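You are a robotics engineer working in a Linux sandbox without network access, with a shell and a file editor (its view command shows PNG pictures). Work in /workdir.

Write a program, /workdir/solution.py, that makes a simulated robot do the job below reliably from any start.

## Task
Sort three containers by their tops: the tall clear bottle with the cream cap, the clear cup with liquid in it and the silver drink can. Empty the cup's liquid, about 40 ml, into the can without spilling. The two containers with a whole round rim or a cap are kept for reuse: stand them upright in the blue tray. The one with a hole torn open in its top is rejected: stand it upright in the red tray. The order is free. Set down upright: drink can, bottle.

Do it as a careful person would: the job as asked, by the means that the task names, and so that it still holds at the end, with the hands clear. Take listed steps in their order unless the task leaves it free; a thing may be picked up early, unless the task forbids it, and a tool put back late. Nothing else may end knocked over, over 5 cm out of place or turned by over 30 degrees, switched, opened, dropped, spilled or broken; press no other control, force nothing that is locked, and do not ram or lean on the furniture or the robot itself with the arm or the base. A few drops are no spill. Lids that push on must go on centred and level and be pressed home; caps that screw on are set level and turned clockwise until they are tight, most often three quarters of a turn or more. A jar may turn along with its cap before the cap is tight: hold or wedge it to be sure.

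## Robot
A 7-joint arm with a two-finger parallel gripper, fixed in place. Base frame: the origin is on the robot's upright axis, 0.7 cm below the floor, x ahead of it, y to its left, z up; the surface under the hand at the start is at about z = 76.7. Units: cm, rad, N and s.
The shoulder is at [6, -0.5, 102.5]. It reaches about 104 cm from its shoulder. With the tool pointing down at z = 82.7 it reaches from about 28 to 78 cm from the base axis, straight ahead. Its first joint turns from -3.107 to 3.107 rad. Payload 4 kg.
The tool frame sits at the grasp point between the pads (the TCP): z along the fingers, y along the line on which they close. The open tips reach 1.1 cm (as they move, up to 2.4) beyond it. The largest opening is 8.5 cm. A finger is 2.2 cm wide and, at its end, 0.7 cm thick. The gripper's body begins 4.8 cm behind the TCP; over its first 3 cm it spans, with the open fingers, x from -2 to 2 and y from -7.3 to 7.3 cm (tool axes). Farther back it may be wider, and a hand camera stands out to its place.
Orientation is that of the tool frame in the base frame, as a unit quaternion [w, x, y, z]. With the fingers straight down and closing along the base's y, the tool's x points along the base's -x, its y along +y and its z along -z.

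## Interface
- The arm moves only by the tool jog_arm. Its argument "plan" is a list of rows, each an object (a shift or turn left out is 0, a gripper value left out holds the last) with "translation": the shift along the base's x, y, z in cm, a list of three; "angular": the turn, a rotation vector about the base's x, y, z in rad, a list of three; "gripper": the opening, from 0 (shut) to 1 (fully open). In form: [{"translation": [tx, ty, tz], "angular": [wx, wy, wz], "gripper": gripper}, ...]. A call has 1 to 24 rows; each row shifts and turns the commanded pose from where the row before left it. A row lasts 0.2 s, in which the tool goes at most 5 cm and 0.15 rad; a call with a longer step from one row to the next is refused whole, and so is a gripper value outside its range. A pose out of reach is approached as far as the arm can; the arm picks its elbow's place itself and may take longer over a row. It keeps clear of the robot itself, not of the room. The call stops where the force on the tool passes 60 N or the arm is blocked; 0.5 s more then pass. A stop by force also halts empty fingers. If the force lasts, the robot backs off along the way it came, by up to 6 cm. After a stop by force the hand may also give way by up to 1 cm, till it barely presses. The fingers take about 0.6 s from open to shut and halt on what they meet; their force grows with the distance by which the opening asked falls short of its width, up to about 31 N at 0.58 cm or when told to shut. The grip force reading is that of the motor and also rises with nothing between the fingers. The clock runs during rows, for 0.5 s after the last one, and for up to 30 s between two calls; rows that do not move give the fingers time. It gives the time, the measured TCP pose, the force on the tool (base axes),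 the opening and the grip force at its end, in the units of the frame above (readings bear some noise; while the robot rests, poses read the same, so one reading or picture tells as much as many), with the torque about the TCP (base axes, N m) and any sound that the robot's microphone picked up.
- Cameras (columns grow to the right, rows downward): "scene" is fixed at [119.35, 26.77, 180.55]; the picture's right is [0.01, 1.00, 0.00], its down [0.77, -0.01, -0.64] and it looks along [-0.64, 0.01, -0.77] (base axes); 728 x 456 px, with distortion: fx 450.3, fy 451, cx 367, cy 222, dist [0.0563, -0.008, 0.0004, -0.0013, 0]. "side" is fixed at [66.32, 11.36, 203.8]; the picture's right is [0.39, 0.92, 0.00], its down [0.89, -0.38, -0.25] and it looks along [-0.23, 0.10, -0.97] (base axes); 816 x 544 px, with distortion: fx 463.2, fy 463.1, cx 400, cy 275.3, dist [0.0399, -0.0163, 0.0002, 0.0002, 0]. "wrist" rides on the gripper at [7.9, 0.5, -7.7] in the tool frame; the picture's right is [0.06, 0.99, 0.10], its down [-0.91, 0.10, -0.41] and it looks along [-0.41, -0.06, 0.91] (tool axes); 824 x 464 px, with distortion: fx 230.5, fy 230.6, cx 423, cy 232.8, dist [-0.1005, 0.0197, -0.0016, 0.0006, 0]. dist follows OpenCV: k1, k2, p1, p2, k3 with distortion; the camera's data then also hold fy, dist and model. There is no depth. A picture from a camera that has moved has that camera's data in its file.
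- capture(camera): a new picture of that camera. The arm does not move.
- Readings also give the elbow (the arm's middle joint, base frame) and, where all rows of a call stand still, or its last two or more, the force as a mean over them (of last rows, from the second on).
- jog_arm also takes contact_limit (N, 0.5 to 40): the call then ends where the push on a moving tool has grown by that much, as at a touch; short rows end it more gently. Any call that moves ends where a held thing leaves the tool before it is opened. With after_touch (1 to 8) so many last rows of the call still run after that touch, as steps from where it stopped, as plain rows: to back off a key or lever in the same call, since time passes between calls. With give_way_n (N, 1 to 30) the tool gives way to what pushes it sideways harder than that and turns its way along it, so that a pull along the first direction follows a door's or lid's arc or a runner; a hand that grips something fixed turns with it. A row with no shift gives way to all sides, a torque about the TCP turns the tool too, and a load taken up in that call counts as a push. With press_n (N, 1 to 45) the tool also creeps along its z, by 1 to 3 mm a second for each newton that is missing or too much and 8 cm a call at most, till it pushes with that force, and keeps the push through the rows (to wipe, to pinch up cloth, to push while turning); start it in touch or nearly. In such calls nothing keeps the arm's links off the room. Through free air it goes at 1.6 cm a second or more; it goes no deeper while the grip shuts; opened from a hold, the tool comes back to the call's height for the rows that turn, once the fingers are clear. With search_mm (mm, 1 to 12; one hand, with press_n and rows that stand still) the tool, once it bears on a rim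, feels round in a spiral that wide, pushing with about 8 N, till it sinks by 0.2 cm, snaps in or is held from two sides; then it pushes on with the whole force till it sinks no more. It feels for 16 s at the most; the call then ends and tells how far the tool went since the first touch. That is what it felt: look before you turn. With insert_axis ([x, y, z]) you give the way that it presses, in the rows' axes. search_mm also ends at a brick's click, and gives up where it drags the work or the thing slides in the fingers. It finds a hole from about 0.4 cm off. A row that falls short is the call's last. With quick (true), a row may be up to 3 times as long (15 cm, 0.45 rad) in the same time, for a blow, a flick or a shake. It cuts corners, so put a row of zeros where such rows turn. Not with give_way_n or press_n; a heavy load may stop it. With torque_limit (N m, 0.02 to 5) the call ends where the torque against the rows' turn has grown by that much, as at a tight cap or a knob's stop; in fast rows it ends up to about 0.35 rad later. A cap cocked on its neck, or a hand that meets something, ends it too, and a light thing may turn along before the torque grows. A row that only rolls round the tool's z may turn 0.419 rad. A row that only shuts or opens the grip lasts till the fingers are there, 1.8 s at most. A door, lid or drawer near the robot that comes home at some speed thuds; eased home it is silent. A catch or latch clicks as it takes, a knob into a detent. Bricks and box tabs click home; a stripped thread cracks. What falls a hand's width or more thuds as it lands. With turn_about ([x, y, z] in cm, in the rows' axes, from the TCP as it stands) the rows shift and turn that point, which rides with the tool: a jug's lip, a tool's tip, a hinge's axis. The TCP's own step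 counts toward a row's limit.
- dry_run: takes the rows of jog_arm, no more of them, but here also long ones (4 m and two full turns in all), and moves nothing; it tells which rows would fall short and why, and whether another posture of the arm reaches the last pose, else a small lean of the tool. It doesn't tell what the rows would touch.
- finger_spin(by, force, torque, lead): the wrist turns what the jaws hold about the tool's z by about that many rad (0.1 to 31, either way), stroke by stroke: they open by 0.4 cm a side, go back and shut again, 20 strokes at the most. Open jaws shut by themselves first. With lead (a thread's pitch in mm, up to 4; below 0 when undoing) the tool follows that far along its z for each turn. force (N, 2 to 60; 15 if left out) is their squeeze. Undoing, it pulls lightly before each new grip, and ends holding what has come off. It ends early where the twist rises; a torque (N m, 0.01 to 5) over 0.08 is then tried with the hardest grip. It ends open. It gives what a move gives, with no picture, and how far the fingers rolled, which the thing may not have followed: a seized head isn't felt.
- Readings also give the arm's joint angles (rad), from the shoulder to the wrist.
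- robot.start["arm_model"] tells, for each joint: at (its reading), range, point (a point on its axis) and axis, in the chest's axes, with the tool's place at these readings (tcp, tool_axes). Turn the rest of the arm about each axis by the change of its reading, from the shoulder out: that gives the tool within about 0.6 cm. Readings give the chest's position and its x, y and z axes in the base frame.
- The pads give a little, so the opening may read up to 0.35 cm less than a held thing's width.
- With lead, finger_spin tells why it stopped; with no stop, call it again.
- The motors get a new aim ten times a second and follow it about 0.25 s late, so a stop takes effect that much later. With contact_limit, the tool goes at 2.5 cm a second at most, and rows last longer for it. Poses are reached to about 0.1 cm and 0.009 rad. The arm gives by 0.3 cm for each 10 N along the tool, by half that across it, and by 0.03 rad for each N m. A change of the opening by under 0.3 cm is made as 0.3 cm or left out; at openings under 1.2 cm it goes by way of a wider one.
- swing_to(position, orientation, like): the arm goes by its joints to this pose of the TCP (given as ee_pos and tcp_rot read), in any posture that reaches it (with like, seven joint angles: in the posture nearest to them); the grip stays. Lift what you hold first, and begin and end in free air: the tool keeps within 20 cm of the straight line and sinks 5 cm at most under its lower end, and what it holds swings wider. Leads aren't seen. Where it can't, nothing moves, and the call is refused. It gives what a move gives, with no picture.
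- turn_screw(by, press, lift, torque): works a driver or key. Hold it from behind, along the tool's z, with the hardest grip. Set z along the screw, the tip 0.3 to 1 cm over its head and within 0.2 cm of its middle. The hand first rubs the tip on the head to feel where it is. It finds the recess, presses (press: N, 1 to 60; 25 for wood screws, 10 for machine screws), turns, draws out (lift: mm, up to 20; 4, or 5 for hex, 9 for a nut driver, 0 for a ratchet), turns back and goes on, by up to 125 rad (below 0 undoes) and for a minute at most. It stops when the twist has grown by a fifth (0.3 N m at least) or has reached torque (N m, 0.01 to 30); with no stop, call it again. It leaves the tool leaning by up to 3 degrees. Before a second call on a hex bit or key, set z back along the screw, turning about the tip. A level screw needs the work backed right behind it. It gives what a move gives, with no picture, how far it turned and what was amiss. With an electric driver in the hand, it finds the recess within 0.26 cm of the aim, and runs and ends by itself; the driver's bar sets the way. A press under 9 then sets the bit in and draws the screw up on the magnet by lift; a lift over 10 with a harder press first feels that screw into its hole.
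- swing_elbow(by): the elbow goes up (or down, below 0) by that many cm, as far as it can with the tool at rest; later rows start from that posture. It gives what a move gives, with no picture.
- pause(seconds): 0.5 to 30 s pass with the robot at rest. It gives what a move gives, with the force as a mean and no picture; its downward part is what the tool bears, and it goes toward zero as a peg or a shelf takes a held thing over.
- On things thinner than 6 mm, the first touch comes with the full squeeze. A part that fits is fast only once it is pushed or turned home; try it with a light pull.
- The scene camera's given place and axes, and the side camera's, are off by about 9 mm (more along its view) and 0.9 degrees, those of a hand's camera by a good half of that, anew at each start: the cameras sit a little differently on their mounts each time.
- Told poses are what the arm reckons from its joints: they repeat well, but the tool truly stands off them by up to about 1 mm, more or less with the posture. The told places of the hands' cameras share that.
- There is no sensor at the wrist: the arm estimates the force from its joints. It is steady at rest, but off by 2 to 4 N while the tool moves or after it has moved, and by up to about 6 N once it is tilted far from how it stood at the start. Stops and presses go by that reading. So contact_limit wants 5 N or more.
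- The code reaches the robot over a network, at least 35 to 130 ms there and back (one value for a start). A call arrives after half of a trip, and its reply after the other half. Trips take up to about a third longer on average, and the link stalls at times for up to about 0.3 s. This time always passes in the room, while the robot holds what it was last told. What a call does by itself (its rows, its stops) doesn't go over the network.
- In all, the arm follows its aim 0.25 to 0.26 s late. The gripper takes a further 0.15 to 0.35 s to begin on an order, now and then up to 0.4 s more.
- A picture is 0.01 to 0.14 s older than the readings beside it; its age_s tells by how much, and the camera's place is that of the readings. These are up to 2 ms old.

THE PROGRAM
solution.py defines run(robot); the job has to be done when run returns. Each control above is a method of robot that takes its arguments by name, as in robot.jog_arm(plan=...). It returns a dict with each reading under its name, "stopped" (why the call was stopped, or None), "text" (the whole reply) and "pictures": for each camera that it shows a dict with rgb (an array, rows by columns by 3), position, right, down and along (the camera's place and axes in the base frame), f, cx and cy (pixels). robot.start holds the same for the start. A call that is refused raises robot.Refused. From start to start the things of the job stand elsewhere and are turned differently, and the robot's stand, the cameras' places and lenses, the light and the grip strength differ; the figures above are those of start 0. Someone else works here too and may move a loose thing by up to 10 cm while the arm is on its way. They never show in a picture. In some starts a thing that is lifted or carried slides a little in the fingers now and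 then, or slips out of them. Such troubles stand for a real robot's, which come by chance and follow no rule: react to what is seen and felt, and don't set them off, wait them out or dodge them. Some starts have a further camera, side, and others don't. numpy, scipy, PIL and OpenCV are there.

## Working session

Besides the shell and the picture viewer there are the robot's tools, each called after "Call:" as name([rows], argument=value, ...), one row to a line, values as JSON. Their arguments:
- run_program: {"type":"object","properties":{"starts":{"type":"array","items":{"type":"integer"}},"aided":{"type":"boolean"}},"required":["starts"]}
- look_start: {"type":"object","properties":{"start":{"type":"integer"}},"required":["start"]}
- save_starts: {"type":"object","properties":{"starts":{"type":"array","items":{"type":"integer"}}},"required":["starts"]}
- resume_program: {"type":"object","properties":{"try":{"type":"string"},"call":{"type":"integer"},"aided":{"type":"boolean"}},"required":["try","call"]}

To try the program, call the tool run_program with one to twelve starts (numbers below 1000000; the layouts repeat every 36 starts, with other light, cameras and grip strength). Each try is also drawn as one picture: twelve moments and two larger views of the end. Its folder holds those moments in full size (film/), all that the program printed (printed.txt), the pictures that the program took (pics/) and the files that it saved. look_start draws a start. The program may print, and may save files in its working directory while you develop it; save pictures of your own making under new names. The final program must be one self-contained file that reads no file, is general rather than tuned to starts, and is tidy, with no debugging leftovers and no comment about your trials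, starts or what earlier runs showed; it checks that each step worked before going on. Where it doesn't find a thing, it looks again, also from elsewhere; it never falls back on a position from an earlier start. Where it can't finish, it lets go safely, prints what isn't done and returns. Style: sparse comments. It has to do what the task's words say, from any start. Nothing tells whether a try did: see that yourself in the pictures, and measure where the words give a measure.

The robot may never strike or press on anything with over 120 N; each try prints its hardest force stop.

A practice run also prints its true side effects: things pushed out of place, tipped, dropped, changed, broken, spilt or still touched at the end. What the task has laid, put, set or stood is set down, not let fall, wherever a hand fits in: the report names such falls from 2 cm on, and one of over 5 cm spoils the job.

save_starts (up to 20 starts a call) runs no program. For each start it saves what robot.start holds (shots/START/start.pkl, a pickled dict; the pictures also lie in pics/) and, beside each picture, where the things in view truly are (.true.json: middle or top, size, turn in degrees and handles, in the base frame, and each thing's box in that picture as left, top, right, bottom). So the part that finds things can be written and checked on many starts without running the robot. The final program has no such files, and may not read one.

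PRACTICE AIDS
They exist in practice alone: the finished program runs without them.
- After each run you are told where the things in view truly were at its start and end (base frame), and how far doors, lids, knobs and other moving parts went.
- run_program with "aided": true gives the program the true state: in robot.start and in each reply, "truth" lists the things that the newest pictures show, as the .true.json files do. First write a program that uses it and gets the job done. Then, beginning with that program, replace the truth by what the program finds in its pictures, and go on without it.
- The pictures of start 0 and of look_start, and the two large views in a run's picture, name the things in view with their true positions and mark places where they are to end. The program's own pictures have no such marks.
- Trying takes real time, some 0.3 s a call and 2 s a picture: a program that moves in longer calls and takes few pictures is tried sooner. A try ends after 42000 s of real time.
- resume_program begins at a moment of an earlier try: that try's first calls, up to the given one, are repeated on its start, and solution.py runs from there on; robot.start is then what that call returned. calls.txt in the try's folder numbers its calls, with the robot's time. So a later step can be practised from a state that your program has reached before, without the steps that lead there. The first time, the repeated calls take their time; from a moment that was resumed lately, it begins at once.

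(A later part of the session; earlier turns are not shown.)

```bash
cd /workdir && cat src/p3_job.py
```

```text
# ---------------------------------------------------------------- the job

# Camera places (bearing, distance from the shoulder, height over the bench) with the hand's turn and pitch.
SURVEY = [(-90, 42, 50, 40, 70), (-70, 44, 36, 70, 30), (-50, 45, 50, -50, 90), (-15, 42, 34, 55, 62),
          (5, 52, 40, 0, 100), (25, 42, 52, -50, 60), (45, 45, 36, -75, 25), (65, 44, 48, 30, 80),
          (50, 68, 50, -25, 42), (22, 68, 48, 20, 42), (-6, 68, 50, -15, 42), (-34, 68, 48, 20, 42),
          (-62, 68, 50, -20, 42), (-90, 68, 48, 20, 42)]
LOOK_TILT, FULL_TILT = 38, 102
LOOK_GAP, POUR_GAP = 1.8, 0.5
FAN = 18  # how far the hand turns either way about a frail thing to feel its width
CAP_SEAT, BODY_SEAT = (0.7, 0, 1.3), (0, 0, 13.5)  # the two holds on a lying bottle
BODY_GRIPS = list(product(range(-30, 31, 5), range(-55, -14, 10)))


class Job:
    def __init__(self, robot):
        self.robot, self.arm = robot, Arm(robot)
        self.trays = blue, red = Tray("blue tray", (-1, 0.5, 0.5)), Tray("red tray", (1, -1, 0))
        self.cup = Thing("cup", blue, rings=((0, 3.47), (5.9, 2.75), (4.3, 2.97)), girth=3.5, height=6.05,
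                         seat=(-0.45, 0, 2.15), width=6.85, pitches=(48, 40, 56))
        self.can = Thing("can", red, rings=((0, 2.6),), girth=2.9, height=14.6,
                         seat=(0.4, 0, 2.9), width=5.4, pitches=(58, 50, 66, 42), frail=True)
        self.bottle = Thing("bottle", blue, rings=((0, 1.61),), girth=3.4, height=18.05,
                            seat=(0, 0, 1.4), width=3.2, pitches=(45, 15, 25, 35, 55, 70))
        self.things = self.cup, self.can, self.bottle
        self.mount = np.zeros(6)
        self.bench = 76.0
        self.surveys = 0
        self.hole = self.clearing = self.lost = None
        self.emptied = False
        self.held = self.pitch = self.seat = self.opening = None

    # ------------------------------------------------------------ planning

    def others(self, *but):
        return [item for item in self.things + self.trays
                if item.top is not None and item is not self.held and item not in but]

    def crowding(self, poses, opening, *but):
        """A cost for how near the hand comes to anything; infinite where it might touch."""
        balls = hand_balls(opening)
        points = np.array([p + balls[:, :3] @ R.T for p, R in poses])
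        gaps = [points[..., 2] - self.bench + 1,
                norm(points[..., :2] - SHOULDER[:2]) - 6 + np.maximum(0, points[..., 2] - SHOULDER[2] - 10)]
        for item in self.others(*but):
            aside = np.abs(item.outside(points) + 0.25) - 0.3 if item in self.trays else item.outside(points)
            gaps.append(np.hypot(np.maximum(aside, 0), np.maximum(points[..., 2] - item.top[2], 0)))
        gap = (np.min(gaps, 0) - balls[:, 3]).min()
        return np.inf if gap < 0.25 else 2 * max(0, 1 / gap - 0.5)

    def carry_height(self, thing):
        tallest = max([self.bench + 14] + [item.top[2] for item in self.others(thing)])
        return tallest + 2.5 + thing.height - thing.seat[2]

    def drops(self, thing, top, back=0):
        """Stations that come from `back` behind and then straight down to hold the thing with its top at `top`."""
        seat, pitches = (self.seat, [self.pitch]) if self.held else (thing.seat, thing.pitches)
        found = []
        for pitch, turn in product(pitches, range(-130, 131, 10)):
            heading = bearing(top) + turn
            low = top - rot_z(np.radians(heading)) @ seat
            high = np.r_[low[:2], self.carry_height(thing)]
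            way = [high - s * back * level(heading) for s in (1, 0.5)] + list(np.linspace(high, low, 9))
            poses = [(p, tool(heading, pitch)) for p in way]
            cost = self.crowding(poses, OPEN, thing) + (turn / 110) ** 4 + abs(pitch - thing.pitches[0]) / 30
            if thing.frail and top is thing.top:
                fan = [thing.grasp(heading + aside, pitch) for aside in (-FAN, FAN)]
                cost += self.crowding(fan, thing.width + 1, thing)
            found += stations(poses, cost, heading, pitch)
        return found

    def places(self, thing):
        tray, found = thing.tray, []
        shared = sum(other.tray is tray for other in self.things) > 1
        for shift in (-4.6, 4.6) if shared else (0,):
            top = tray.top + shift * level(tray.heading) + (thing.height - tray.depth) * UP
            if all(norm((other.top - top)[:2]) > other.girth + thing.girth + 0.4
                   for other in self.others(thing, *self.trays)):
                found += self.drops(thing, top, back=18)
        return found

    def pour_pose(self, heading, pitch, seat, tilt, gap=POUR_GAP):
        """The hand's pose with the cup's lip just short of the hole and its wall `gap` from the can."""
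        can, cup, ahead = self.can, self.cup, level(heading)
        aim = 0.35 * self.hole - 0.8 * ahead  # the stream carries forward, and would splash on the rim
        inset = aim @ ahead + np.sqrt(can.girth ** 2 - norm(np.cross(aim, ahead)) ** 2)
        wall = np.radians(max(0, 84 - tilt))
        rise = min(inset * np.tan(wall) + gap / np.cos(wall), (cup.height + 1) * np.sin(wall) + gap)
        lip = rot_z(np.radians(heading)) @ rot_y(np.radians(tilt)) @ np.add(seat, [cup.radius, 0, 0])
        return can.top + aim + rise * UP - lip, tool(heading, pitch + tilt)

    def pours(self):
        cup, found = self.cup, []
        for pitch, turn in product([self.pitch] if self.held else cup.pitches, range(-150, 151, 10)):
            heading = bearing(self.can.top) + turn
            behind = np.r_[(self.can.top - 13 * level(heading))[:2], self.carry_height(cup)]
            poses = [(behind, tool(heading, pitch))]
            poses += [self.pour_pose(heading, pitch, cup.seat, tilt) for tilt in np.linspace(10, FULL_TILT, 7)]
            far_hole = 1 + unit(self.hole) @ level(heading)
            found += stations(poses, self.crowding(poses, cup.width, cup) + 0.7 * far_hole, heading, pitch)
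        return found

    def outlooks(self, item):
        """Stations with two places from which the camera sees the item."""
        far = norm((item.top - SHOULDER)[:2]) > 62
        pitch = self.pitch or (40 if far else 70)
        size = 12 if item in self.trays else 4
        backs, squint = (size + 14, size + 6) if self.held else (8 if far else 2,), 12
        if pitch < 30:  # so flat a hand hides what lies just ahead of it
            backs, squint = (size + 22, size + 14), -14
        found = []
        for back, turn in product(backs, range(-120, 121, 20)):
            heading, poses = bearing(item.top) + turn, []
            for side in (-1, 1):
                R = tool(heading - squint * side, pitch)
                p = item.top - back * level(heading) + 6 * side * level(heading + 90) + (18 + size) * UP - R @ CAMERA
                p[2] = self.carry_height(self.held) if self.held else max(p[2], self.bench + 24)
                poses.append((p, R))
            found += stations(poses, self.crowding(poses, OPEN) + (back < backs[0]), heading, pitch)
        return found

    def side_grips(self, middle, heading, slope, grips):
        """Stations that come down on the lying bottle; a grip is a heading and pitch as if it stood."""
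        bottle, found = self.bottle, []
        lie = rot_z(np.radians(heading)) @ rot_y(np.arctan2(1, slope))
        for lean, pitch in grips:
            turned, R = lie @ rot_z(np.radians(lean)), lie @ tool(lean, pitch)
            low = middle + turned @ (bottle.height / 2 * UP - (CAP_SEAT if pitch > 0 else BODY_SEAT))
            near = low - 6 * turned[:, 0]
            inward = 0.6 * max(0, norm((near - SHOULDER)[:2]) - 68) * level(bearing(near))
            way = np.r_[near[:2], self.bench + 34] - inward, near + 8 * UP, near, low
            poses = [(p, R) for p in way]
            cost = self.crowding(poses, OPEN, bottle) + 3 * (1 + R[2, 2]) + (lean / 45) ** 2 + (pitch < 0)
            found += stations(poses, cost, lean, pitch)
        return found

    def beds(self):
        """For each grip on the fallen bottle, stations that lay or stand it where the cup and the can stood."""
        bottle, (foot, along), found = self.bottle, self.clearing, {}

        def free(points):
            return all(item.outside(points).min() > bottle.girth + 1 for item in self.others())

        for bed, lean in product(self.drops(bottle, foot + bottle.height * UP), range(-50, 51, 10)):
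            if bed.pitch < 40 and free(foot):
                found.setdefault((lean, bed.pitch), []).append(bed)
        middle, cap_grips = foot + (bottle.girth - 0.8) * UP, list(found)
        for heading in along + np.array([-20, 0, 20, 160, 180, 200]):
            length = foot + np.linspace(-8, 8, 5)[:, None] * level(heading)
            regrips = [station.cost for station in self.side_grips(middle, heading, 0, cap_grips)]
            if regrips and free(length):
                for bed in self.side_grips(middle, heading, 0, BODY_GRIPS):
                    found.setdefault(bed.grip, []).append(replace(bed, cost=bed.cost + min(regrips)))
        return found

    # ------------------------------------------------------------ moving

    def lose_hold(self):
        thing, self.held, self.pitch = self.held, None, None
        thing.top = np.r_[self.arm.p[:2], thing.top[2]]
        raise Trouble(f"the {thing.name} slipped out of the fingers")

    def check_hold(self):
        """Trouble if the fingers are empty; a light hold that has gone slack is tightened, once."""
        arm = self.arm
        if self.held is None:
            return
        if self.opening is None:
            if arm.squeeze < 2 and arm.feel() < 1:
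                self.lose_hold()
        elif arm.squeeze < 0.7 and arm.feel() < 0.45:
            arm.grip(self.opening - 0.3)
            self.opening = None
            self.check_hold()
            self.see_seat(self.look())

    def went(self, move, *args, **options):
        """Whether a move got there; it is taken up again where it ended only because the load shifted."""
        for _ in range(3):
            there = move(*args, **options)
            slipped = self.arm.slipped
            self.check_hold()
            if there or not slipped:
                break
        return there

    def go(self, move, *args, **options):
        if not self.went(move, *args, **options):
            raise Trouble("the arm was stopped on its way")

    def enter(self, choices, *later):
        """Go to the best station among `choices`, with an eye to the stations that follow."""
        arm, laden = self.arm, self.pitch is not None
        for alike in np.linspace(0, 2.7, 10):
            ranked = rank(arm.joints, [choices, *later], laden) or rank(arm.joints, [choices], laden)
            if not ranked:
                break
            station = ranked[0]
            there = arm.swing(*station.poses[0], station.joints[0], self.pitch)
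            blocked = arm.reading["stopped"] and not arm.slipped
            self.check_hold()
            if there and arm.reaches(station.poses[1:]):
                return station
            if blocked:
                break
            choices = [choice for choice in choices if norm(choice.joints[0] - station.joints[0]) > alike]
        raise Trouble("the arm found no way there")

    def rise(self):
        arm = self.arm
        if self.pitch:
            self.go(arm.move, np.r_[arm.p[:2], self.carry_height(self.held)], tool(heading_of(arm.R), self.pitch))
        else:
            arm.move(np.r_[arm.p[:2], max(arm.p[2] + 3, self.bench + 27)])

    # ------------------------------------------------------------ looking

    def look(self):
        self.arm.rest()
        picture = self.robot.capture(camera="wrist")["pictures"]["wrist"]
        p, R = self.arm.measured()
        hidden = [np.r_[p + R @ ball[:3], ball[3] + 0.25]
                  for ball in hand_balls(self.arm.reading["grip_width"]) if ball[2] > -8]
        if self.held:
            turn = R @ tool(0, self.pitch).T
            hidden += [np.r_[p + turn @ ball[:3], ball[3]] for ball in self.held.balls(self.seat)]
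        return View(picture, hidden, self.mount)

    def look_from(self, places):
        """Views from those of the camera's places, each with the hand's heading and pitch, that the arm reaches."""
        views = []
        for eye, heading, pitch in places:
            R = tool(heading, pitch)
            with suppress(Trouble):
                self.enter(stations([(eye - R @ CAMERA, R)], 0, heading, pitch))
                views.append(self.look())
        return views

    def see_tray(self, tray, views, middle, reach):
        standing = [ball for thing in self.others(*self.trays) for ball in thing.balls(thing.top)]
        found = find_tray(tray, [replace(view, hidden=view.hidden + standing) for view in views], middle, reach)
        if found:
            tray.top, tray.heading, tray.half = found.top, found.heading, found.half
        return found is not None

    def see_seat(self, view):
        """Measure how the held thing sits in the fingers; gives the view in the axes of the upright hand."""
        p, R = self.arm.measured()
        turn = tool(0, self.pitch) @ R.T
        upright = {key: turn @ view.picture[key] for key in ("right", "down", "along")}
        view = View({**view.picture, **upright, "position": turn @ (view.picture["position"] - p)}, [], self.mount)
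        seat = find_seat(self.held, view, self.seat)
        if seat is None:
            raise Trouble(f"the {self.held.name} sits askew in the fingers")
        self.seat = seat
        return view

    def inspect(self, item):
        """Find a thing or tray anew around its last place; its place is None afterwards if it is not there."""
        station = self.enter(self.outlooks(item))
        views = [self.look()]
        self.go(self.arm.move, *station.poses[1])
        views.append(self.look())
        if item in self.trays:
            if not self.see_tray(item, views, item.top, 14):
                item.top = None
            return views
        before, item.top = item.top, None
        for top in sightings(item, views, np.r_[before[:2], self.bench], 14, 0.54):
            if abs(top[2] - before[2]) < 0.6:
                top = fit_ring(views, np.r_[top[:2], before[2]], item.radius, (0.001, 0.3))
            if item is self.can:
                self.hole = find_hole(views, top)
            if item is not self.can or self.hole is not None or self.emptied:
                item.top = top
                break
        return views

    def look_for(self, item):
        if item is self.bottle:
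            self.lost = item.top
        self.inspect(item)
        if item.top is None:
            raise Trouble(f"the {item.name} is no longer where it stood")

    def see_fallen(self):
        """The middle, heading and slope of the bottle where it lies on its side."""
        for widest in (20, 36):
            match = self.lost
            for reach in (widest, 8):
                foot = np.r_[match[:2], self.bench]
                views = self.look_from((foot - 20 * level(heading) + 34 * UP, heading, 42)
                                       for heading in bearing(foot) + np.arange(-125, 126, 25))
                match, quality = find_fallen(views, foot, reach)
            if quality > 0.49:
                self.lost = match[:3]
                return match[:3], *match[3:]
        self.lost = (self.lost + self.clearing[0]) / 2
        raise Trouble("the bottle was not found, standing or lying")

    def recalibrate(self, views):
        """Correct the camera's mount, then find the trays and with them the bench's height."""
        self.mount = calibrate(views)
        views = [replace(view, mount=self.mount) for view in views]
        for tray in self.trays:
            if not self.see_tray(tray, views, np.array([30, 0, self.bench + tray.height]), 80):
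                tray.top = None
        self.bench = np.mean([tray.top[2] - tray.height for tray in self.others(*self.things)] or self.bench)
        return views

    def survey(self):
        """Look over the whole bench, each time from other places, and find the trays and the missing containers."""
        twist = (0, 14, -14)[self.surveys]
        self.surveys += 1
        places = [(np.r_[(SHOULDER + out * level(way + twist))[:2], self.bench + height], way + twist + turn, pitch)
                  for way, out, height, turn, pitch in SURVEY]
        views = self.recalibrate([self.look()] + self.look_from(places))
        missing, close = [thing for thing in reversed(self.things) if thing.top is None], []
        for thing in missing:
            for top in sightings(thing, views, np.array([38, -5, self.bench]), 85, 0.38)[:3]:
                thing.top = top
                if self.outlooks(thing):
                    close += self.inspect(thing)
                else:
                    thing.top = None
                if thing.top is not None:
                    break
        views = self.recalibrate(views + close)
        for thing in missing:
            if thing.top is not None:
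                thing.top = fit_top(thing, views, thing.top, self.bench)

    # ------------------------------------------------------------ handling

    def approach(self, thing):
        """Bring the open fingers round the thing, looking at it on the way down; None if it is not there."""
        arm = self.arm
        later = [self.pours()] if thing is self.cup and not self.emptied else []
        station = self.enter(self.drops(thing, thing.top), *later, self.places(thing))
        offset = station.poses[-1][0] - thing.top
        for rise, step in ((thing.seat[2] + 3.5, 1.5), (0, 0.6)):
            top = spot_thing(thing, self.look(), thing.top, 1.2)
            if top is None or not arm.move(top + offset + rise * UP, step=step, contact_limit=10):
                arm.move(station.poses[0][0])
                return None
            thing.top = top
        return station

    def clasp(self, width):
        arm = self.arm
        arm.grip(width + 0.5, width - 0.65)
        self.opening = None
        return arm.squeeze > 5 and arm.reading["grip_width"] < width + 0.6

    def pinch(self, thing, station, turn, opening):
        """The squeeze on the thing at this opening, with the hand turned about it."""
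        arm = self.arm
        arm.grip(opening + 0.5)
        if not arm.move(*thing.grasp(station.heading + np.clip(turn, -FAN, FAN), station.pitch)):
            return 0.0
        arm.grip(opening)
        return arm.feel()

    def ease_on(self, thing, station):
        """Feel for a frail thing's widest diameter and hold it lightly there; a millimetre more may crush it."""
        fan, turns = np.linspace(-FAN, FAN, 9), np.arange(3 - FAN, FAN - 2)
        weights = np.exp(-((turns[:, None] - fan) / 7) ** 2)
        tries = (0, 1.5), (0, 1), (0, 1), (-5, 1), (5, 1), (-10, 1), (10, 1), (0, 0.7)
        for opening in thing.width + np.linspace(0.2, -0.3, 6):
            felt = [min(self.pinch(thing, station, turn, opening), 1) for turn in fan]
            firm = weights @ felt / weights.sum(1).max()
            if firm.max() > 0.35:
                self.opening, best = opening, turns[firm.argmax()]
                if any(self.pinch(thing, station, best + aside, opening) > least for aside, least in tries):
                    return True
                if max(felt) > 0.8:
                    break
        return False

    def pick(self, thing):
        for _ in range(3):
            station = self.approach(thing)
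            if station and (self.ease_on(thing, station) if thing.frail else self.clasp(thing.width)):
                self.held, self.pitch, self.seat = thing, station.pitch, np.array(thing.seat)
                self.go(self.arm.move, self.arm.p + 2 * UP, step=0.5)
                self.rise()
                return
            self.arm.grip(OPEN)
            self.rise()
            self.look_for(thing)
        raise Trouble(f"the {thing.name} could not be gripped")

    def tilts(self, heading, tilt, rate, gap=POUR_GAP):
        """Poses that tilt the cup about its lip to `tilt`, by `rate` degrees a row."""
        arm = self.arm
        now = np.degrees(np.arctan2(-arm.R[2, 2], arm.R[:, 2] @ level(heading))) - self.pitch
        off = arm.p - self.pour_pose(heading, self.pitch, self.seat, now, gap)[0]
        poses = []
        for s in np.linspace(0, 1, int(max(abs(tilt - now) / rate, norm(off) / 0.4)) + 2)[1:]:
            p, R = self.pour_pose(heading, self.pitch, self.seat, now + s * (tilt - now), gap)
            poses.append((p + (1 - s) ** 2 * off, R))
        return poses

    def tip(self, *args):
        return self.arm.follow(self.tilts(*args))

    def line_up(self, barred):
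        """Bring the cup over the can, tilted just short of pouring; None if the can is not there."""
        choices = [choice for choice in self.pours() if all(abs(wrap(choice.heading - bar)) > 15 for bar in barred)]
        station = self.enter(choices, self.places(self.cup))
        for close in (False, True):
            view = self.look()
            self.see_seat(view)
            top = spot_thing(self.can, view, self.can.top, 1.5)
            if top is None:
                self.go(self.arm.move, *station.poses[0])
                return None
            self.can.top = top
            if not close:
                pose = self.pour_pose(station.heading, self.pitch, self.seat, LOOK_TILT, LOOK_GAP)
                self.go(self.arm.move, *pose, step=0.7)
        return station

    def pour(self):
        cup, barred = self.cup, []
        for _ in range(5):
            station = self.line_up(barred)
            if station is None:
                self.look_for(self.can)
                continue
            brink, over = (station.heading, 45, 1.5), (station.heading, FULL_TILT, 3.5)
            tipped = self.arm.reaches(self.tilts(*over)) and self.went(self.tip, *brink) and self.went(self.tip, *over)
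            if tipped:
                self.arm.rest(2)
            else:
                barred.append(station.heading)
            self.go(self.tip, station.heading, LOOK_TILT, 4, LOOK_GAP)
            self.go(self.arm.move, *station.poses[0])
            view = self.see_seat(self.look())
            if tipped and best_place(cup.rings[2:], [view], self.seat, 0.4)[0] < 0.58:
                self.emptied, cup.rings = True, cup.rings[:2]
                across = self.can.top - cup.top
                self.clearing = np.r_[(cup.top + across / 2)[:2], self.bench], bearing(SHOULDER + across)
                return
        raise Trouble("the cup could not be emptied into the can")

    def touch_down(self, low):
        """Lower the held thing towards the hand's place `low` until it bears on something; gives how far above."""
        arm = self.arm
        self.go(arm.move, low + 5 * UP, contact_limit=12)
        heights = np.r_[4.55:1.2:8j, 1:-0.4 if self.held.frail else -1.6:16j]
        if arm.follow([(low + z * UP, arm.R) for z in heights], contact_limit=6) and not self.held.frail:
            raise Trouble(f"the {self.held.name} met nothing to stand on")
        return arm.p[2] - low[2]

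    def release(self):
        self.arm.grip(min(self.arm.reading["grip_width"] + 0.7, OPEN), OPEN)
        self.held = self.pitch = None
        self.rise()

    def stand(self, thing, top):
        """Let go of the thing and see whether it stands at `top`."""
        thing.top = top
        self.release()
        top = spot_thing(thing, self.look(), top, 2)
        if top is None:
            self.look_for(thing)
        else:
            thing.top = top

    def place(self, thing):
        tray, early = thing.tray, None
        for _ in range(5):
            before = tray.ends
            station = self.enter(self.places(thing))
            if not self.see_tray(tray, [self.look()], tray.top, 12):
                self.look_for(tray)
                station = self.enter(self.places(thing))
            elif max(norm(tray.ends - end).min() for end in before) > 0.9:
                continue
            low = station.poses[-1][0]
            self.go(self.arm.move, *station.poses[2])
            above = self.touch_down(low)
            if above < 1.2 or (early is not None and above > early - 0.5):
                middle = low + rot_z(np.radians(station.heading)) @ self.seat
                return self.stand(thing, np.r_[middle[:2], tray.top[2] - tray.depth + thing.height])
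            early = above
            self.rise()
        raise Trouble(f"the {thing.name} could not be stood in the {tray.name}")

    def creep(self, poses):
        """Go through the poses until something is touched; whether the hand came near the last one."""
        with suppress(Trouble):
            for pose in poses:
                self.go(self.arm.move, *pose, step=0.4, contact_limit=7)
        return norm(self.arm.p - poses[-1][0]) < 1

    def climb(self, station):
        for p, R in station.poses[-2::-1]:
            if p[2] > self.arm.p[2]:
                self.go(self.arm.move, p, R, step=1)

    def stand_up(self):
        """Stand the fallen bottle up by its cap; if that is out of reach, first fetch it nearer by its body."""
        arm, bottle, beds = self.arm, self.bottle, self.beds()
        for _ in range(4):
            station = self.enter([replace(choice, cost=choice.cost + min(bed.cost for bed in beds[choice.grip]) / 2)
                                  for choice in self.side_grips(*self.see_fallen(), beds)])
            width = bottle.width if station.pitch > 0 else 2 * bottle.girth - 0.1
            arm.grip(width + 1.6)
            if self.creep(station.poses[1:]) and self.clasp(width):
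                self.held, self.seat = bottle, np.array(CAP_SEAT)
                bottle.top = self.clearing[0] + bottle.height * UP
                self.climb(station)
                station = self.enter(beds[station.grip])
                if station.pitch > 0:
                    self.pitch = station.pitch
                    self.touch_down(station.poses[-1][0])
                    return self.stand(bottle, bottle.top)
                self.creep(station.poses[1:])
                self.held, bottle.top, self.lost = None, None, arm.p
                beds = {grip: beds[grip] for grip in beds if grip not in BODY_GRIPS}
            else:
                beds = {grip: beds[grip] for grip in beds if norm(np.subtract(grip, station.grip)) > 25}
            arm.grip(width + 0.6, width + 1.6)
            self.climb(station)
            arm.grip(OPEN)
        raise Trouble("the fallen bottle could not be stood up")

    def let_go(self):
        """After trouble: stand a held thing where it came from, or else where the hand is, and clear the hand."""
        thing, arm = self.held, self.arm
        with suppress(Trouble):
            if self.pitch:
                self.rise()
                station = self.enter(self.drops(thing, thing.top))
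                self.touch_down(station.poses[-1][0])
                self.release()
        if self.held:
            below = thing.height - self.seat[2] if self.pitch else thing.girth
            self.creep([(np.r_[arm.p[:2], self.bench + below - 1], arm.R)])
            self.release()
        arm.grip(OPEN)
        self.rise()

    # ------------------------------------------------------------ the whole

    def is_sorted(self, thing):
        return (thing.top is not None and thing.tray.top is not None and (self.emptied or thing is not self.cup)
                and thing.tray.outside(thing.top) < 1 - thing.girth)

    def sort(self, thing):
        pouring = thing is self.cup and not self.emptied
        if thing is self.bottle and thing.top is None and self.lost is not None and self.clearing:
            self.stand_up()
        for item in [thing, thing.tray] + [self.can] * pouring:
            if item.top is None:
                raise Trouble(f"the {item.name} was not found standing on the bench")
        self.pick(thing)
        if pouring:
            self.pour()
        self.place(thing)

    def check(self, thing):
        views = self.inspect(thing)
        self.see_tray(thing.tray, views, thing.tray.top, 12)

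    def attempt(self, step, *args):
        try:
            step(*args)
        except (Trouble, self.robot.Refused) as trouble:
            print(f"Trouble: {trouble}.")
            self.let_go()

    def run(self):
        for _ in range(2):
            for thing, _ in product(self.things, range(4)):
                if len(self.others()) < 5 and self.surveys < 3:
                    self.attempt(self.survey)
                if not self.is_sorted(thing):
                    self.attempt(self.sort, thing)
            for thing in filter(self.is_sorted, reversed(self.things)):
                self.attempt(self.check, thing)
            if all(map(self.is_sorted, self.things)):
                break
        self.rise()
        if not self.emptied:
            print("Not done: the cup has not been emptied into the can.")
        for thing in self.things:
            if not self.is_sorted(thing):
                print(f"Not done: the {thing.name} does not stand in the {thing.tray.name}.")


def run(robot):
    Job(robot).run()
```

```bash
cd /workdir && cat src/dev.py && cat src/p2b_find.py
```

```text
import pickle as _pk, time as _tm
_N={'alcohol dipping cup':'cup','empty drink can':'can','alcohol bottle':'bottle','blue sorting tray':'blue','red sorting tray':'red'}
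class _Spy:
    def __init__(s,robot):
        s._r=robot;s.start=robot.start;s.Refused=robot.Refused;s.tag='';s.n=0;s.last=robot.start;s.f=open('log.txt','w');s.seen={};s.shots=[]
        s.shots.append(dict(n=0,tag='start',pic=robot.start['pictures'].get('wrist'),truth=robot.start.get('truth'),state=s.state()))
    def state(s): return {k:s.last[k] for k in('t','ee_pos','tcp_rot','grip_width','joint angles')}
    def log(s,*a): print('   #',*a,file=s.f,flush=True)
    def __getattr__(s,name):
        fn=getattr(s._r,name)
        def call(**kw):
            s.n+=1
            try:r=fn(**kw)
            except s.Refused as e: s.log('REFUSED',name,e);raise
            if 'ee_pos' in r:
                s.last=r
                extra=[l for l in r['text'].split('\n') if not l.startswith(('t:','ee_pos','tcp_rot','force','mean force','torque','grip_','joint','elbow','chest'))]
                if name!='pause' or kw.get('seconds',0)>1 or extra or r['stopped']: print(s.n,name,r['t'],r['ee_pos'],'F',r['force'],'g',r['grip_width'],r['grip_force'],'q',np.round(r['joint angles'],2).tolist(),('STOP '+r['stopped']) if r['stopped'] else '',('NOTE %s'%extra) if extra else '',file=s.f,flush=True)
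            elif name=='dry_run':
                if 'short' in r['text']: s.log('DRY',r['text'])
            elif name=='capture':
                s.shots.append(dict(n=s.n,tag=s.tag,pic=list(r['pictures'].values())[0],truth=r.get('truth'),state=s.state()))
                ch=[]
                for t in r.get('truth') or []:
                    if t['name'] in _N:
                        v=(t['centre'],t['tilt'])
                        if s.seen.get(t['name'])!=v: ch.append(f"{_N[t['name']]} {t['centre']} tilt {t['tilt']} yaw {t['yaw']} rel {np.round(np.array(t['centre'])-s.last['ee_pos'],1).tolist()}")
                        s.seen[t['name']]=v
                print(s.n,'capture',s.tag,*ch,file=s.f,flush=True)
            return r
        return call

import sys as _sys, traceback as _tb
def _f(x):
    if isinstance(x,np.ndarray): return np.round(x,2).tolist() if x.size<8 else '..'
    if isinstance(x,(Thing,Tray)): return x.name+str(_f(x.top))+(' h%.0f'%x.heading if isinstance(x,Tray) else '')
    if isinstance(x,Station): return 'station turn %d pitch %d cost %.2f q%s'%(wrap(x.heading-bearing(x.poses[-1][0])),x.pitch,x.cost,_f(x.joints[0]))
    if isinstance(x,(list,tuple)): return [_f(y) for y in x if not isinstance(y,(View,Job))][:4]
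    if isinstance(x,(float,np.floating)): return round(float(x),2)
    return x if not isinstance(x,View) else ''
def _trace(owner,name,args=True,when=None):
    fn=owner[name] if isinstance(owner,dict) else getattr(owner,name)
    def w(*a,**k):
        r=fn(*a,**k)
        if when is None or when(_sys._getframe(1).f_code.co_name): SPY.log(name,_f([x for x in a if isinstance(x,(Thing,Tray))]) if args else '','->',_f(r))
        return r
    owner.__setitem__(name,w) if isinstance(owner,dict) else setattr(owner,name,w)
for _n in('sightings','spot_thing','find_seat','find_hole','find_tray','find_fallen'): _trace(globals(),_n)
_trace(globals(),'best_place',when=lambda c:c in('spot_thing','pour'))
for _n in('enter','touch_down','inspect','pinch','creep','clasp'): _trace(Job,_n)
_look=Job.look
def _lk(s):
    f=_sys._getframe(1);o=f.f_locals.get('thing') or f.f_locals.get('item')
    SPY.tag=f.f_code.co_name+(' '+o.name if o else '');v=_look(s);SPY.shots[-1].update(hidden=v.hidden,mount=v.mount);return v
Job.look=_lk
_lg=Job.let_go
def _lg2(s): SPY.log('TROUBLE',_tb.format_exc()[-700:]);_lg(s)
Job.let_go=_lg2
_sv=Job.survey
def _sv2(s): _sv(s);SPY.log('SURVEY',_f(s.things),_f(s.trays),_f(s.bench),_f(s.mount[:3]),_f(np.degrees(s.mount[3:])))
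Job.survey=_sv2
_run=run
def run(robot):
    global SPY
    SPY=_Spy(robot);t=_tm.process_time()
    try:_run(SPY)
    finally:
        SPY.log('cpu',_tm.process_time()-t)
        _pk.dump(SPY.shots,open('shots.pkl','wb'))


# ---------------------------------------------------------------- finding things

# Edges of the bottle's cap, label and body: depth, radius and angle from the side that faces the eye.
BOTTLE_SIDES = [*product((0.5, 1.5, 2.5), [1.61], (-1.52, 1.52)),
                *product((7.5, 9.5, 11.5, 13.5, 16), [3.37], (-1.48, 1.48))]
BOTTLE_RIMS = [*product((0, 2.95), [1.61], (-0.8, -0.3, 0.3, 0.8)), *product((6.85, 14), [3.37], (-1, -0.4, 0.4, 1))]


def find_tray(tray, views, middle, reach):
    """The tray as it stands within `reach` of `middle`, or None."""
    cell = 0.5
    points = grid(middle, reach + 16, cell)
    tints = [blur(np.log(view.rgb + np.float32(6)) @ np.float32(tray.colour), 1) for view in views]
    total = count = 0
    for view, tint in zip(views, tints):
        pixels = view.project(points)
        seen = sample(view.clear, pixels)
        total, count = total + seen * np.minimum(sample(tint, pixels), 0.6), count + seen
    seen, mean = np.minimum(count, 1), total / np.maximum(count, 1)
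    away = norm(points - middle) / reach
    near = (away <= 1) * (1 - 0.1 * away)
    fits = []
    for heading in range(0, 180, 6):
        beyond = replace(tray, top=np.zeros(3), heading=heading).outside(grid(0, 16, cell))
        zones = beyond < -0.3, (beyond > 0.5) & (beyond < 3.5)
        areas = [np.maximum(spread(seen, zone), 1) for zone in zones]
        inner, outer = (spread(mean, zone) / area for zone, area in zip(zones, areas))
        score = near * (inner - outer) / np.sqrt(1 / areas[0] + 1 / areas[1])
        at = peak(score)
        fits.append((score[at], heading, points[at], inner[at], outer[at], areas[0][at] / zones[0].sum()))
    _, heading, top, inner, outer, in_sight = max(fits)
    if inner < 0.1 or inner - outer < 0.2 or in_sight < 0.4:
        return None

    eyes, rays = [], []
    for view, tint in zip(views, tints):
        mask = cv2.morphologyEx(np.uint8(tint > (inner + outer) / 2), cv2.MORPH_OPEN, np.ones((3, 3)))
        outline = np.argwhere(cv2.morphologyEx(mask, cv2.MORPH_GRADIENT, np.ones((3, 3))) * view.clear)
        if len(outline):
            rays += [ray for ray in view.rays(outline[:, ::-1]) if ray[2] < -0.3]
            eyes += [view.p] * (len(rays) - len(eyes))
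    eyes, rays = np.reshape(eyes, (-1, 3)), np.reshape(rays, (-1, 3))

    def placed(x):
        return replace(tray, top=x[:3], heading=x[3], half=x[4:])

    def off_outline(x):
        return np.min([placed(x).outside(on_level(eyes, rays, x[2] - down)) + 0.1 * down
                       for down in np.linspace(0, tray.height, 4)], 0)

    x = first = np.r_[top, heading, tray.half]
    slack = np.array([3, 3, 1.5, 10, 0.3, 0.3] if len(views) > 2 else [3, 3, 0.01, 10, 0.01, 0.01])
    for limit in (2.0, 0.6):
        close = np.abs(off_outline(x)) < limit
        eyes, rays = eyes[close], rays[close]
        x = least_squares(lambda x: np.r_[soften(off_outline(x), limit / 4), (x - first) / slack], x).x
    return placed(x) if len(rays) > 100 else None


def ring_map(view, points, radius):
    """For each point of a grid, how well edges follow a level ring around it, and how much of that is in sight."""
    cell = norm(points[0, 1] - points[0, 0])
    patch, seen = view.colours(points, 0.4 * cell)
    grain = seen * grain_of(blur(patch, 0.8))
    x, y, _ = np.moveaxis(grid(0, radius + 3 * cell, cell), -1, 0)
    ring = np.exp(-((np.hypot(x, y) - radius) / cell) ** 2)
    ring, twice = ring / ring.sum(), 2 * np.arctan2(y, x)
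    return spread(grain.real, ring * np.cos(twice)) + spread(grain.imag, ring * np.sin(twice)), spread(seen, ring)


def likeness(rings, views, middle, reach, cell=0.12):
    """A level grid around `middle`, and how well the rings (depth, radius) show below each of its points."""
    points = grid(middle, reach + 4, cell)
    total, weight = 0, 0.22 * len(rings)
    for view in views:
        if not sample(view.clear, view.project(points[::16, ::16])).any():
            continue
        away = norm(view.p - points)
        worth = (max(view.p[2] - middle[2], 0) / away) ** 2 * np.minimum(1, 35 / away)
        for depth, radius in rings:
            score, seen = ring_map(view, points - depth * UP, radius)
            total, weight = total + worth * score, weight + worth * seen
    return points, np.where(np.abs(points - middle).max(-1) <= reach, total / weight, -1)


def best_place(rings, views, middle, reach):
    points, score = likeness(rings, views, middle, reach)
    return score.max(), points[peak(score)]


def fit_ring(views, top, radius, slack):
    """The middle of the level ring that fits the edges; `slack` is how far its height and radius may change."""
    x = first = np.r_[top, radius]
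    spokes = level(np.arange(0, 360, 4.0))
    for span in (0.4, 0.25, 0.2):
        steps = np.linspace(-span, span, 33)
        points = x[:3] + (x[3] + steps)[:, None] * spokes[:, None]
        eyes, edges = [], []
        for view in views:
            patch, seen = view.colours(points, 0.04)
            slope = norm(np.gradient(blur(patch, 1), axis=1))
            edge = points[np.arange(len(spokes)), (slope * np.exp(-(steps / span) ** 2)).argmax(1)]
            edges.append(edge[seen.all(1) & (unit(view.p - top)[2] > 0.5)])
            eyes.append(np.tile(view.p, (len(edges[-1]), 1)))
        eyes, edges = np.vstack(eyes), np.vstack(edges)

        def errors(x):
            off = norm(on_level(eyes, edges - eyes, x[2]) - x[:3]) - x[3]
            return np.r_[soften(off, 0.06), 0.1 * (x - first) / np.r_[1, 1, slack]]

        x = least_squares(errors, x).x
    return x[:3]


def fit_top(thing, views, top, bench):
    """The thing's top from several views; a sunken lid must not make it seem shorter than it is."""
    top = fit_ring(views, top, thing.radius, (1, 0.3))
    return np.r_[top[:2], max(top[2], bench + thing.height)]


def distinct(guesses, apart):
    """The guesses (quality, place) that have no better one nearby, best first."""
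    kept = []
    for quality, place in sorted(guesses, key=lambda guess: -guess[0]):
        if all(norm(place - other) > apart for _, other in kept):
            kept.append((quality, place))
    return kept


def likely_places(rings, views, middle, reach):
    """The three best places for the rings; a wide reach is searched coarsely and tile by tile."""
    half, cell = (17, 0.2) if reach > 17 else (reach, 0.12)
    guesses = []
    for tile in grid(middle, reach, 2 * half).reshape(-1, 3):
        points, score = likeness(rings, views, tile, half, cell)
        score[norm(points - middle) > reach] = -1
        for _ in range(3):
            place = points[peak(score)].copy()
            guesses.append((score.max(), place))
            score[norm(points - place) < 2.5] = -1
    return [place for _, place in distinct(guesses, 2.5)[:3]]


def sightings(thing, views, foot, reach, least):
    """Where several views show the thing's top within `reach` of `foot`, on the bench or a mat; best first."""
    places = [place for rise in (0.1, 1.1)
              for place in likely_places(thing.rings, views, foot + (thing.height + rise) * UP, reach)]
    guesses = [best_place(thing.rings, views, place + z * UP, 1) for place in places for z in np.linspace(-0.6, 0.6, 5)]
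    return [fit_top(thing, views, top, foot[2]) for quality, top in distinct(guesses, 5) if quality > least]


def spot_thing(thing, view, middle, reach):
    """The thing's top if one view shows it within `reach` of `middle` and on that very level; else None."""
    quality, top = best_place(thing.rings, [view], middle, reach)
    return fit_ring([view], top, thing.radius, (0.001, 0.3)) if quality > 0.48 else None


def find_seat(thing, view, seat):
    """Where a held thing's top is now, in axes that stand at the TCP with the fingers closing along y; or None."""
    guesses = []
    for rise in np.linspace(-2, 1.6, 19):
        points, score = likeness(thing.rings[:2], [view], seat + rise * UP, 2)
        score -= 0.04 * norm(points - seat) + (np.abs(points[..., 1]) > 0.45)
        guesses.append((score.max(), points[peak(score)]))
    quality, top = max(guesses, key=lambda guess: guess[0])
    return fit_ring([view], top, thing.radius, (0.3, 0.001)) if quality > 0.25 else None


def find_hole(views, top):
    """The level offset of the dark opening in a can's lid, or None."""
    points = grid(top - 0.35 * UP, 3.2, 0.06)
    away = norm(grid(0, 1.2, 0.06))
    disc, collar = away < 0.6, (away > 0.95) & (away < 1.2)
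    score = 0
    for view in views:
        light = np.log(view.colours(points, 0.04)[0][..., 0] + 5)
        darker = np.clip(spread(light, collar / collar.sum() - disc / disc.sum()), -0.5, 0.5)
        score = score + (darker + ring_map(view, points, 0.78)[0]) / len(views)
    offsets = (points - top) * [1, 1, 0]
    score[norm(offsets) > 1.8] = 0
    return offsets[peak(score)] if score.max() > 0.8 else None


def outline_likeness(view, guesses, detail):
    """For guesses at a lying bottle (middle, heading, slope): how well edges follow it, and how much is in sight."""
    sigma = max(0.8, detail * view.f / np.median(norm(guesses[:, :3] - view.p)))
    grain = view.clear * grain_of(sigma * blur(lab(view.rgb), sigma))
    layers = np.float32(np.dstack([grain.real, grain.imag, view.clear]))
    depth, radius, angle = np.transpose(BOTTLE_SIDES + BOTTLE_RIMS)[..., None]
    found = []
    for part in np.array_split(guesses[:, None], len(guesses) // 4000 + 1):
        axis = unit(level(part[..., 3]) + part[..., 4:] * UP)
        top = part[..., :3] + 9 * axis
        side = unit(np.cross(axis, view.p - top))
        spoke = np.cos(angle) * np.cross(side, axis) + np.sin(angle) * side
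        spoke *= np.where((depth == 0) & (((view.p - top) * axis).sum(-1, keepdims=True) > 0), -1, 1)
        points = top - depth * axis + radius * spoke
        pixels = view.project(points)
        run = unit(view.project(points + 0.1 * np.where(abs(angle) > 1.4, axis, np.cross(axis, spoke))) - pixels)
        real, imaginary, seen = np.moveaxis(sample(layers, pixels), -1, 0)
        found.append([-((real - 1j * imaginary) * (run @ [1, 1j]) ** 2).real.mean(1), seen.mean(1)])
    return np.hstack(found)


def find_fallen(views, foot, reach):
    """The best match for a bottle lying within `reach` of `foot`, on the bench or on clutter, and its quality."""
    places = [place + rise * UP for place in grid(foot, reach, 1).reshape(-1, 3) if norm(place - foot) < reach
              for rise in (3.5, 4.6, 5.7)]
    guesses = np.array([(*place, heading, 0) for place in places for heading in range(0, 360, 9)])
    nudges = np.array(list(product((-1, 0, 1), repeat=5))) * [1, 1, 1.5, 7, 0.12]
    for detail, kept in (0.5, 200), (0.3, 100), (0.2, 20), (0.12, 10), (0.07, 5), (0, 1):
        total, seen = sum((outline_likeness(view, guesses, detail) for view in views), np.zeros((2, len(guesses))))
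        score = total / (seen + 0.3)
        best = guesses[np.argsort(-score)[:kept]]
        guesses = (best[:, None] + detail * nudges).reshape(-1, 5)
    return best[0], score.max()
```

Call:
run_program(starts=[843988], aided=true)

```text
start 843988: the program ran to its end; ended at 599 s after 335 calls; force stops 0; side effects: none; picture: runs/088_start843988/film.png
truly, at the start (base frame, cm): alcohol dipping cup middle [40.0, -6.8, 79.2], turned -45.0 degrees; empty drink can middle [32.6, 13.2, 83.4], turned -148.0 degrees; blue sorting tray middle [46.7, 29.8, 78.1], turned 95.0 degrees; red sorting tray middle [37.4, 56.7, 78.1], turned -125.0 degrees; alcohol bottle middle [85.7, 18.6, 85.7], turned -155.0 degrees; grey heating plate plug middle [54.3, 18.1, 79.3], turned 1.0 degrees; grey USB plug middle [62.1, 18.1, 83.4], turned 1.0 degrees; power strip switch middle [58.4, 18.1, 79.0], turned to -11.0 degrees (shut -11.0, open 11.0); white phone charger middle [62.1, 18.1, 80.4], turned 1.0 degrees; white charging lead middle [61.0, 9.3, 80.3]; yellow power strip middle [59.9, 18.1, 77.5], turned 1.0 degrees; black iron plug middle [65.7, 18.2, 79.3], turned 1.0 degrees; grey heating plate cord middle [55.0, -8.3, 76.9]
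truly, at the end (base frame, cm): alcohol dipping cup middle [42.4, 29.4, 79.6], turned 16.0 degrees; empty drink can middle [37.6, 56.3, 83.8], turned -79.0 degrees; blue sorting tray middle [46.7, 29.8, 78.1], turned 95.0 degrees; red sorting tray middle [37.4, 56.7, 78.1], turned -125.0 degrees; alcohol bottle middle [51.6, 30.1, 84.9], turned -137.0 degrees; bottle cap middle [51.6, 30.1, 93.2], turned -137.0 degrees; grey heating plate plug middle [54.3, 18.1, 79.3], turned 1.0 degrees; grey USB plug middle [62.1, 18.1, 83.4], turned 1.0 degrees; power strip switch middle [58.4, 18.1, 79.0], turned to -11.0 degrees (shut -11.0, open 11.0); white phone charger middle [62.1, 18.1, 80.4], turned 1.0 degrees; yellow power strip middle [59.9, 18.1, 77.5], turned 1.0 degrees; white tablet frame middle [70.3, 35.7, 77.6], turned -90.0 degrees; beige rag middle [59.6, 58.6, 76.2], its own corners [[52.9, 64.9, 76.2], [51.6, 55.2, 76.2], [66.2, 52.5, 76.2], [67.6, 62.2, 76.3]], 100% lying open; black iron plug middle [65.7, 18.2, 79.3], turned 1.0 degrees; white charging lead middle [61.0, 9.3, 80.3]; silver side key middle [74.8, 47.9, 77.7], turned -90.0 degrees
truly, parts that move: power strip switch turns from -11 (shut) to 11 (open) degrees: -11 at the start, -11 to -11 on the way, -11 at the end; heating plate switch turns from -11 (shut) to 11 (open) degrees: -11 at the start, -11 to -11 on the way, -11 at the end; pliers handle turns from 0 (shut) to 32 (open) degrees: -0 at the start, -0 to -0 on the way, -0 at the end; tweezer leaf turns from 0 (shut) to 4 (open) degrees: -0 at the start, -0 to -0 on the way, -0 at the end; soldering iron switch turns from -11 (shut) to 11 (open) degrees: -11 at the start, -11 to -11 on the way, -11 at the end; parts scale tare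 button slides from 0 (shut) to 2 (open) mm: -0 at the start, -0 to -0 on the way, -0 at the end
```

```bash
cd /workdir && grep -n "find_seat\|spot_thing\|find_hole\|best_place\|SURVEY\|capture line\|capture pour" runs/088_start843988/log.txt | cut -c1-260 | head -40; ls runs/087_start843988 ; ls runs/087_start843988/pics | sed -n 40,70p | tr '\n' ' '; sed -n 88,112p runs/087_start843988/calls.txt | cut -c1-250
```

```text
74:   # find_hole [] -> [-0.66, 1.02, -0.0]
86:   # SURVEY ['cup[39.96, -6.96, 82.31]', 'can[32.66, 13.14, 90.86]', 'bottle[85.53, 18.44, 95.48]'] ['blue tray[46.62, 29.64, 80.21] h5', 'red tray[37.37, 56.23, 80.31] h145'] 76.26 [0.31, 0.51, -0.54] [0.36, 0.12, 0.13]
91:   # best_place [] -> [0.63, [39.96, -6.84, 82.31]]
92:   # spot_thing ['cup[39.96, -6.96, 82.31]'] -> [39.85, -6.77, 82.31]
95:   # best_place [] -> [0.64, [39.85, -6.53, 82.31]]
96:   # spot_thing ['cup[39.85, -6.77, 82.31]'] -> [39.81, -6.6, 82.31]
105:95 capture line_up cup [24.8, 23.8, 100.8] tilt 0 yaw -7.0 rel [-0.2, 0.2, -1.1]
106:   # find_seat ['cup[39.81, -6.6, 82.31]'] -> [-0.53, -0.31, 2.07]
107:   # best_place [] -> [0.64, [32.66, 13.14, 90.86]]
108:   # spot_thing ['can[32.66, 13.14, 90.86]'] -> [32.55, 13.21, 90.86]
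110:98 capture line_up cup [29.5, 18.1, 94.8] tilt 38 yaw 0.0 rel [-0.4, 0.8, -0.6]
111:   # find_seat ['cup[39.81, -6.6, 82.31]'] -> [-0.54, -0.28, 2.16]
112:   # best_place [] -> [0.73, [32.31, 13.09, 90.86]]
113:   # spot_thing ['can[32.55, 13.21, 90.86]'] -> [32.36, 13.22, 90.86]
119:106 capture pour cup [24.8, 23.9, 100.8] tilt 1 yaw -7.0 rel [-0.1, 0.3, -1.1]
120:   # find_seat ['cup[39.81, -6.6, 82.31]'] -> [-0.48, -0.32, 2.04]
121:   # best_place [] -> [0.37, [-0.12, -0.44, 2.04]]
134:   # best_place [] -> [0.73, [42.28, 29.27, 82.71]]
135:   # spot_thing ['cup[42.04, 29.27, 82.71]'] -> [42.19, 29.28, 82.71]
139:   # best_place [] -> [0.7, [32.72, 13.22, 90.86]]
140:   # spot_thing ['can[32.36, 13.22, 90.86]'] -> [32.63, 13.19, 90.86]
143:   # best_place [] -> [0.73, [32.39, 13.07, 90.86]]
144:   # spot_thing ['can[32.63, 13.19, 90.86]'] -> [32.35, 13.22, 90.86]
272:   # best_place [] -> [0.77, [37.61, 55.99, 91.36]]
273:   # spot_thing ['can[37.37, 56.23, 91.36]'] -> [37.59, 55.99, 91.36]
277:   # best_place [] -> [0.81, [85.41, 18.44, 95.48]]
278:   # spot_thing ['bottle[85.53, 18.44, 95.48]'] -> [85.47, 18.43, 95.48]
281:   # best_place [] -> [0.81, [85.47, 18.43, 95.48]]
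282:   # spot_thing ['bottle[85.47, 18.43, 95.48]'] -> [85.47, 18.44, 95.48]
311:   # best_place [] -> [0.81, [51.47, 29.85, 94.72]]
312:   # spot_thing ['bottle[51.35, 29.97, 94.72]'] -> [51.48, 29.81, 94.72]
327:   # find_hole [] -> [-1.26, -0.3, -0.0]
calls.txt
film
film.png
pics
printed.txt
solution.py
081_wrist.png 087_wrist.json 087_wrist.png 091_wrist.json 091_wrist.png 096_wrist.json 096_wrist.png 099_wrist.json 099_wrist.png 106_wrist.json 106_wrist.png 110_wrist.json 110_wrist.png 120_wrist.json 120_wrist.png 123_wrist.json 123_wrist.png 132_wrist.json 132_wrist.png 136_wrist.json 136_wrist.png 146_wrist.json 146_wrist.png 150_wrist.json 150_wrist.png 153_wrist.json 153_wrist.png 310_wrist.json 310_wrist.png 318_wrist.json 318_wrist.png 88 228.0 s jog_arm
89 229.6 s jog_arm
90 231.2 s jog_arm
91 232.9 s jog_arm
92 237.0 s jog_arm
93 239.8 s swing_to
94 239.9 s dry_run
95 241.0 s pause
96 241.0 s capture
97 245.3 s jog_arm
98 246.4 s pause
99 246.4 s capture
100 246.9 s dry_run
101 248.4 s jog_arm
102 252.4 s jog_arm
103 255.0 s pause
104 258.8 s jog_arm
105 261.2 s jog_arm
106 262.2 s pause
107 262.3 s capture
108 264.2 s swing_to
109 264.2 s dry_run
110 265.3 s pause
111 265.4 s capture
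112 269.0 s jog_arm
```

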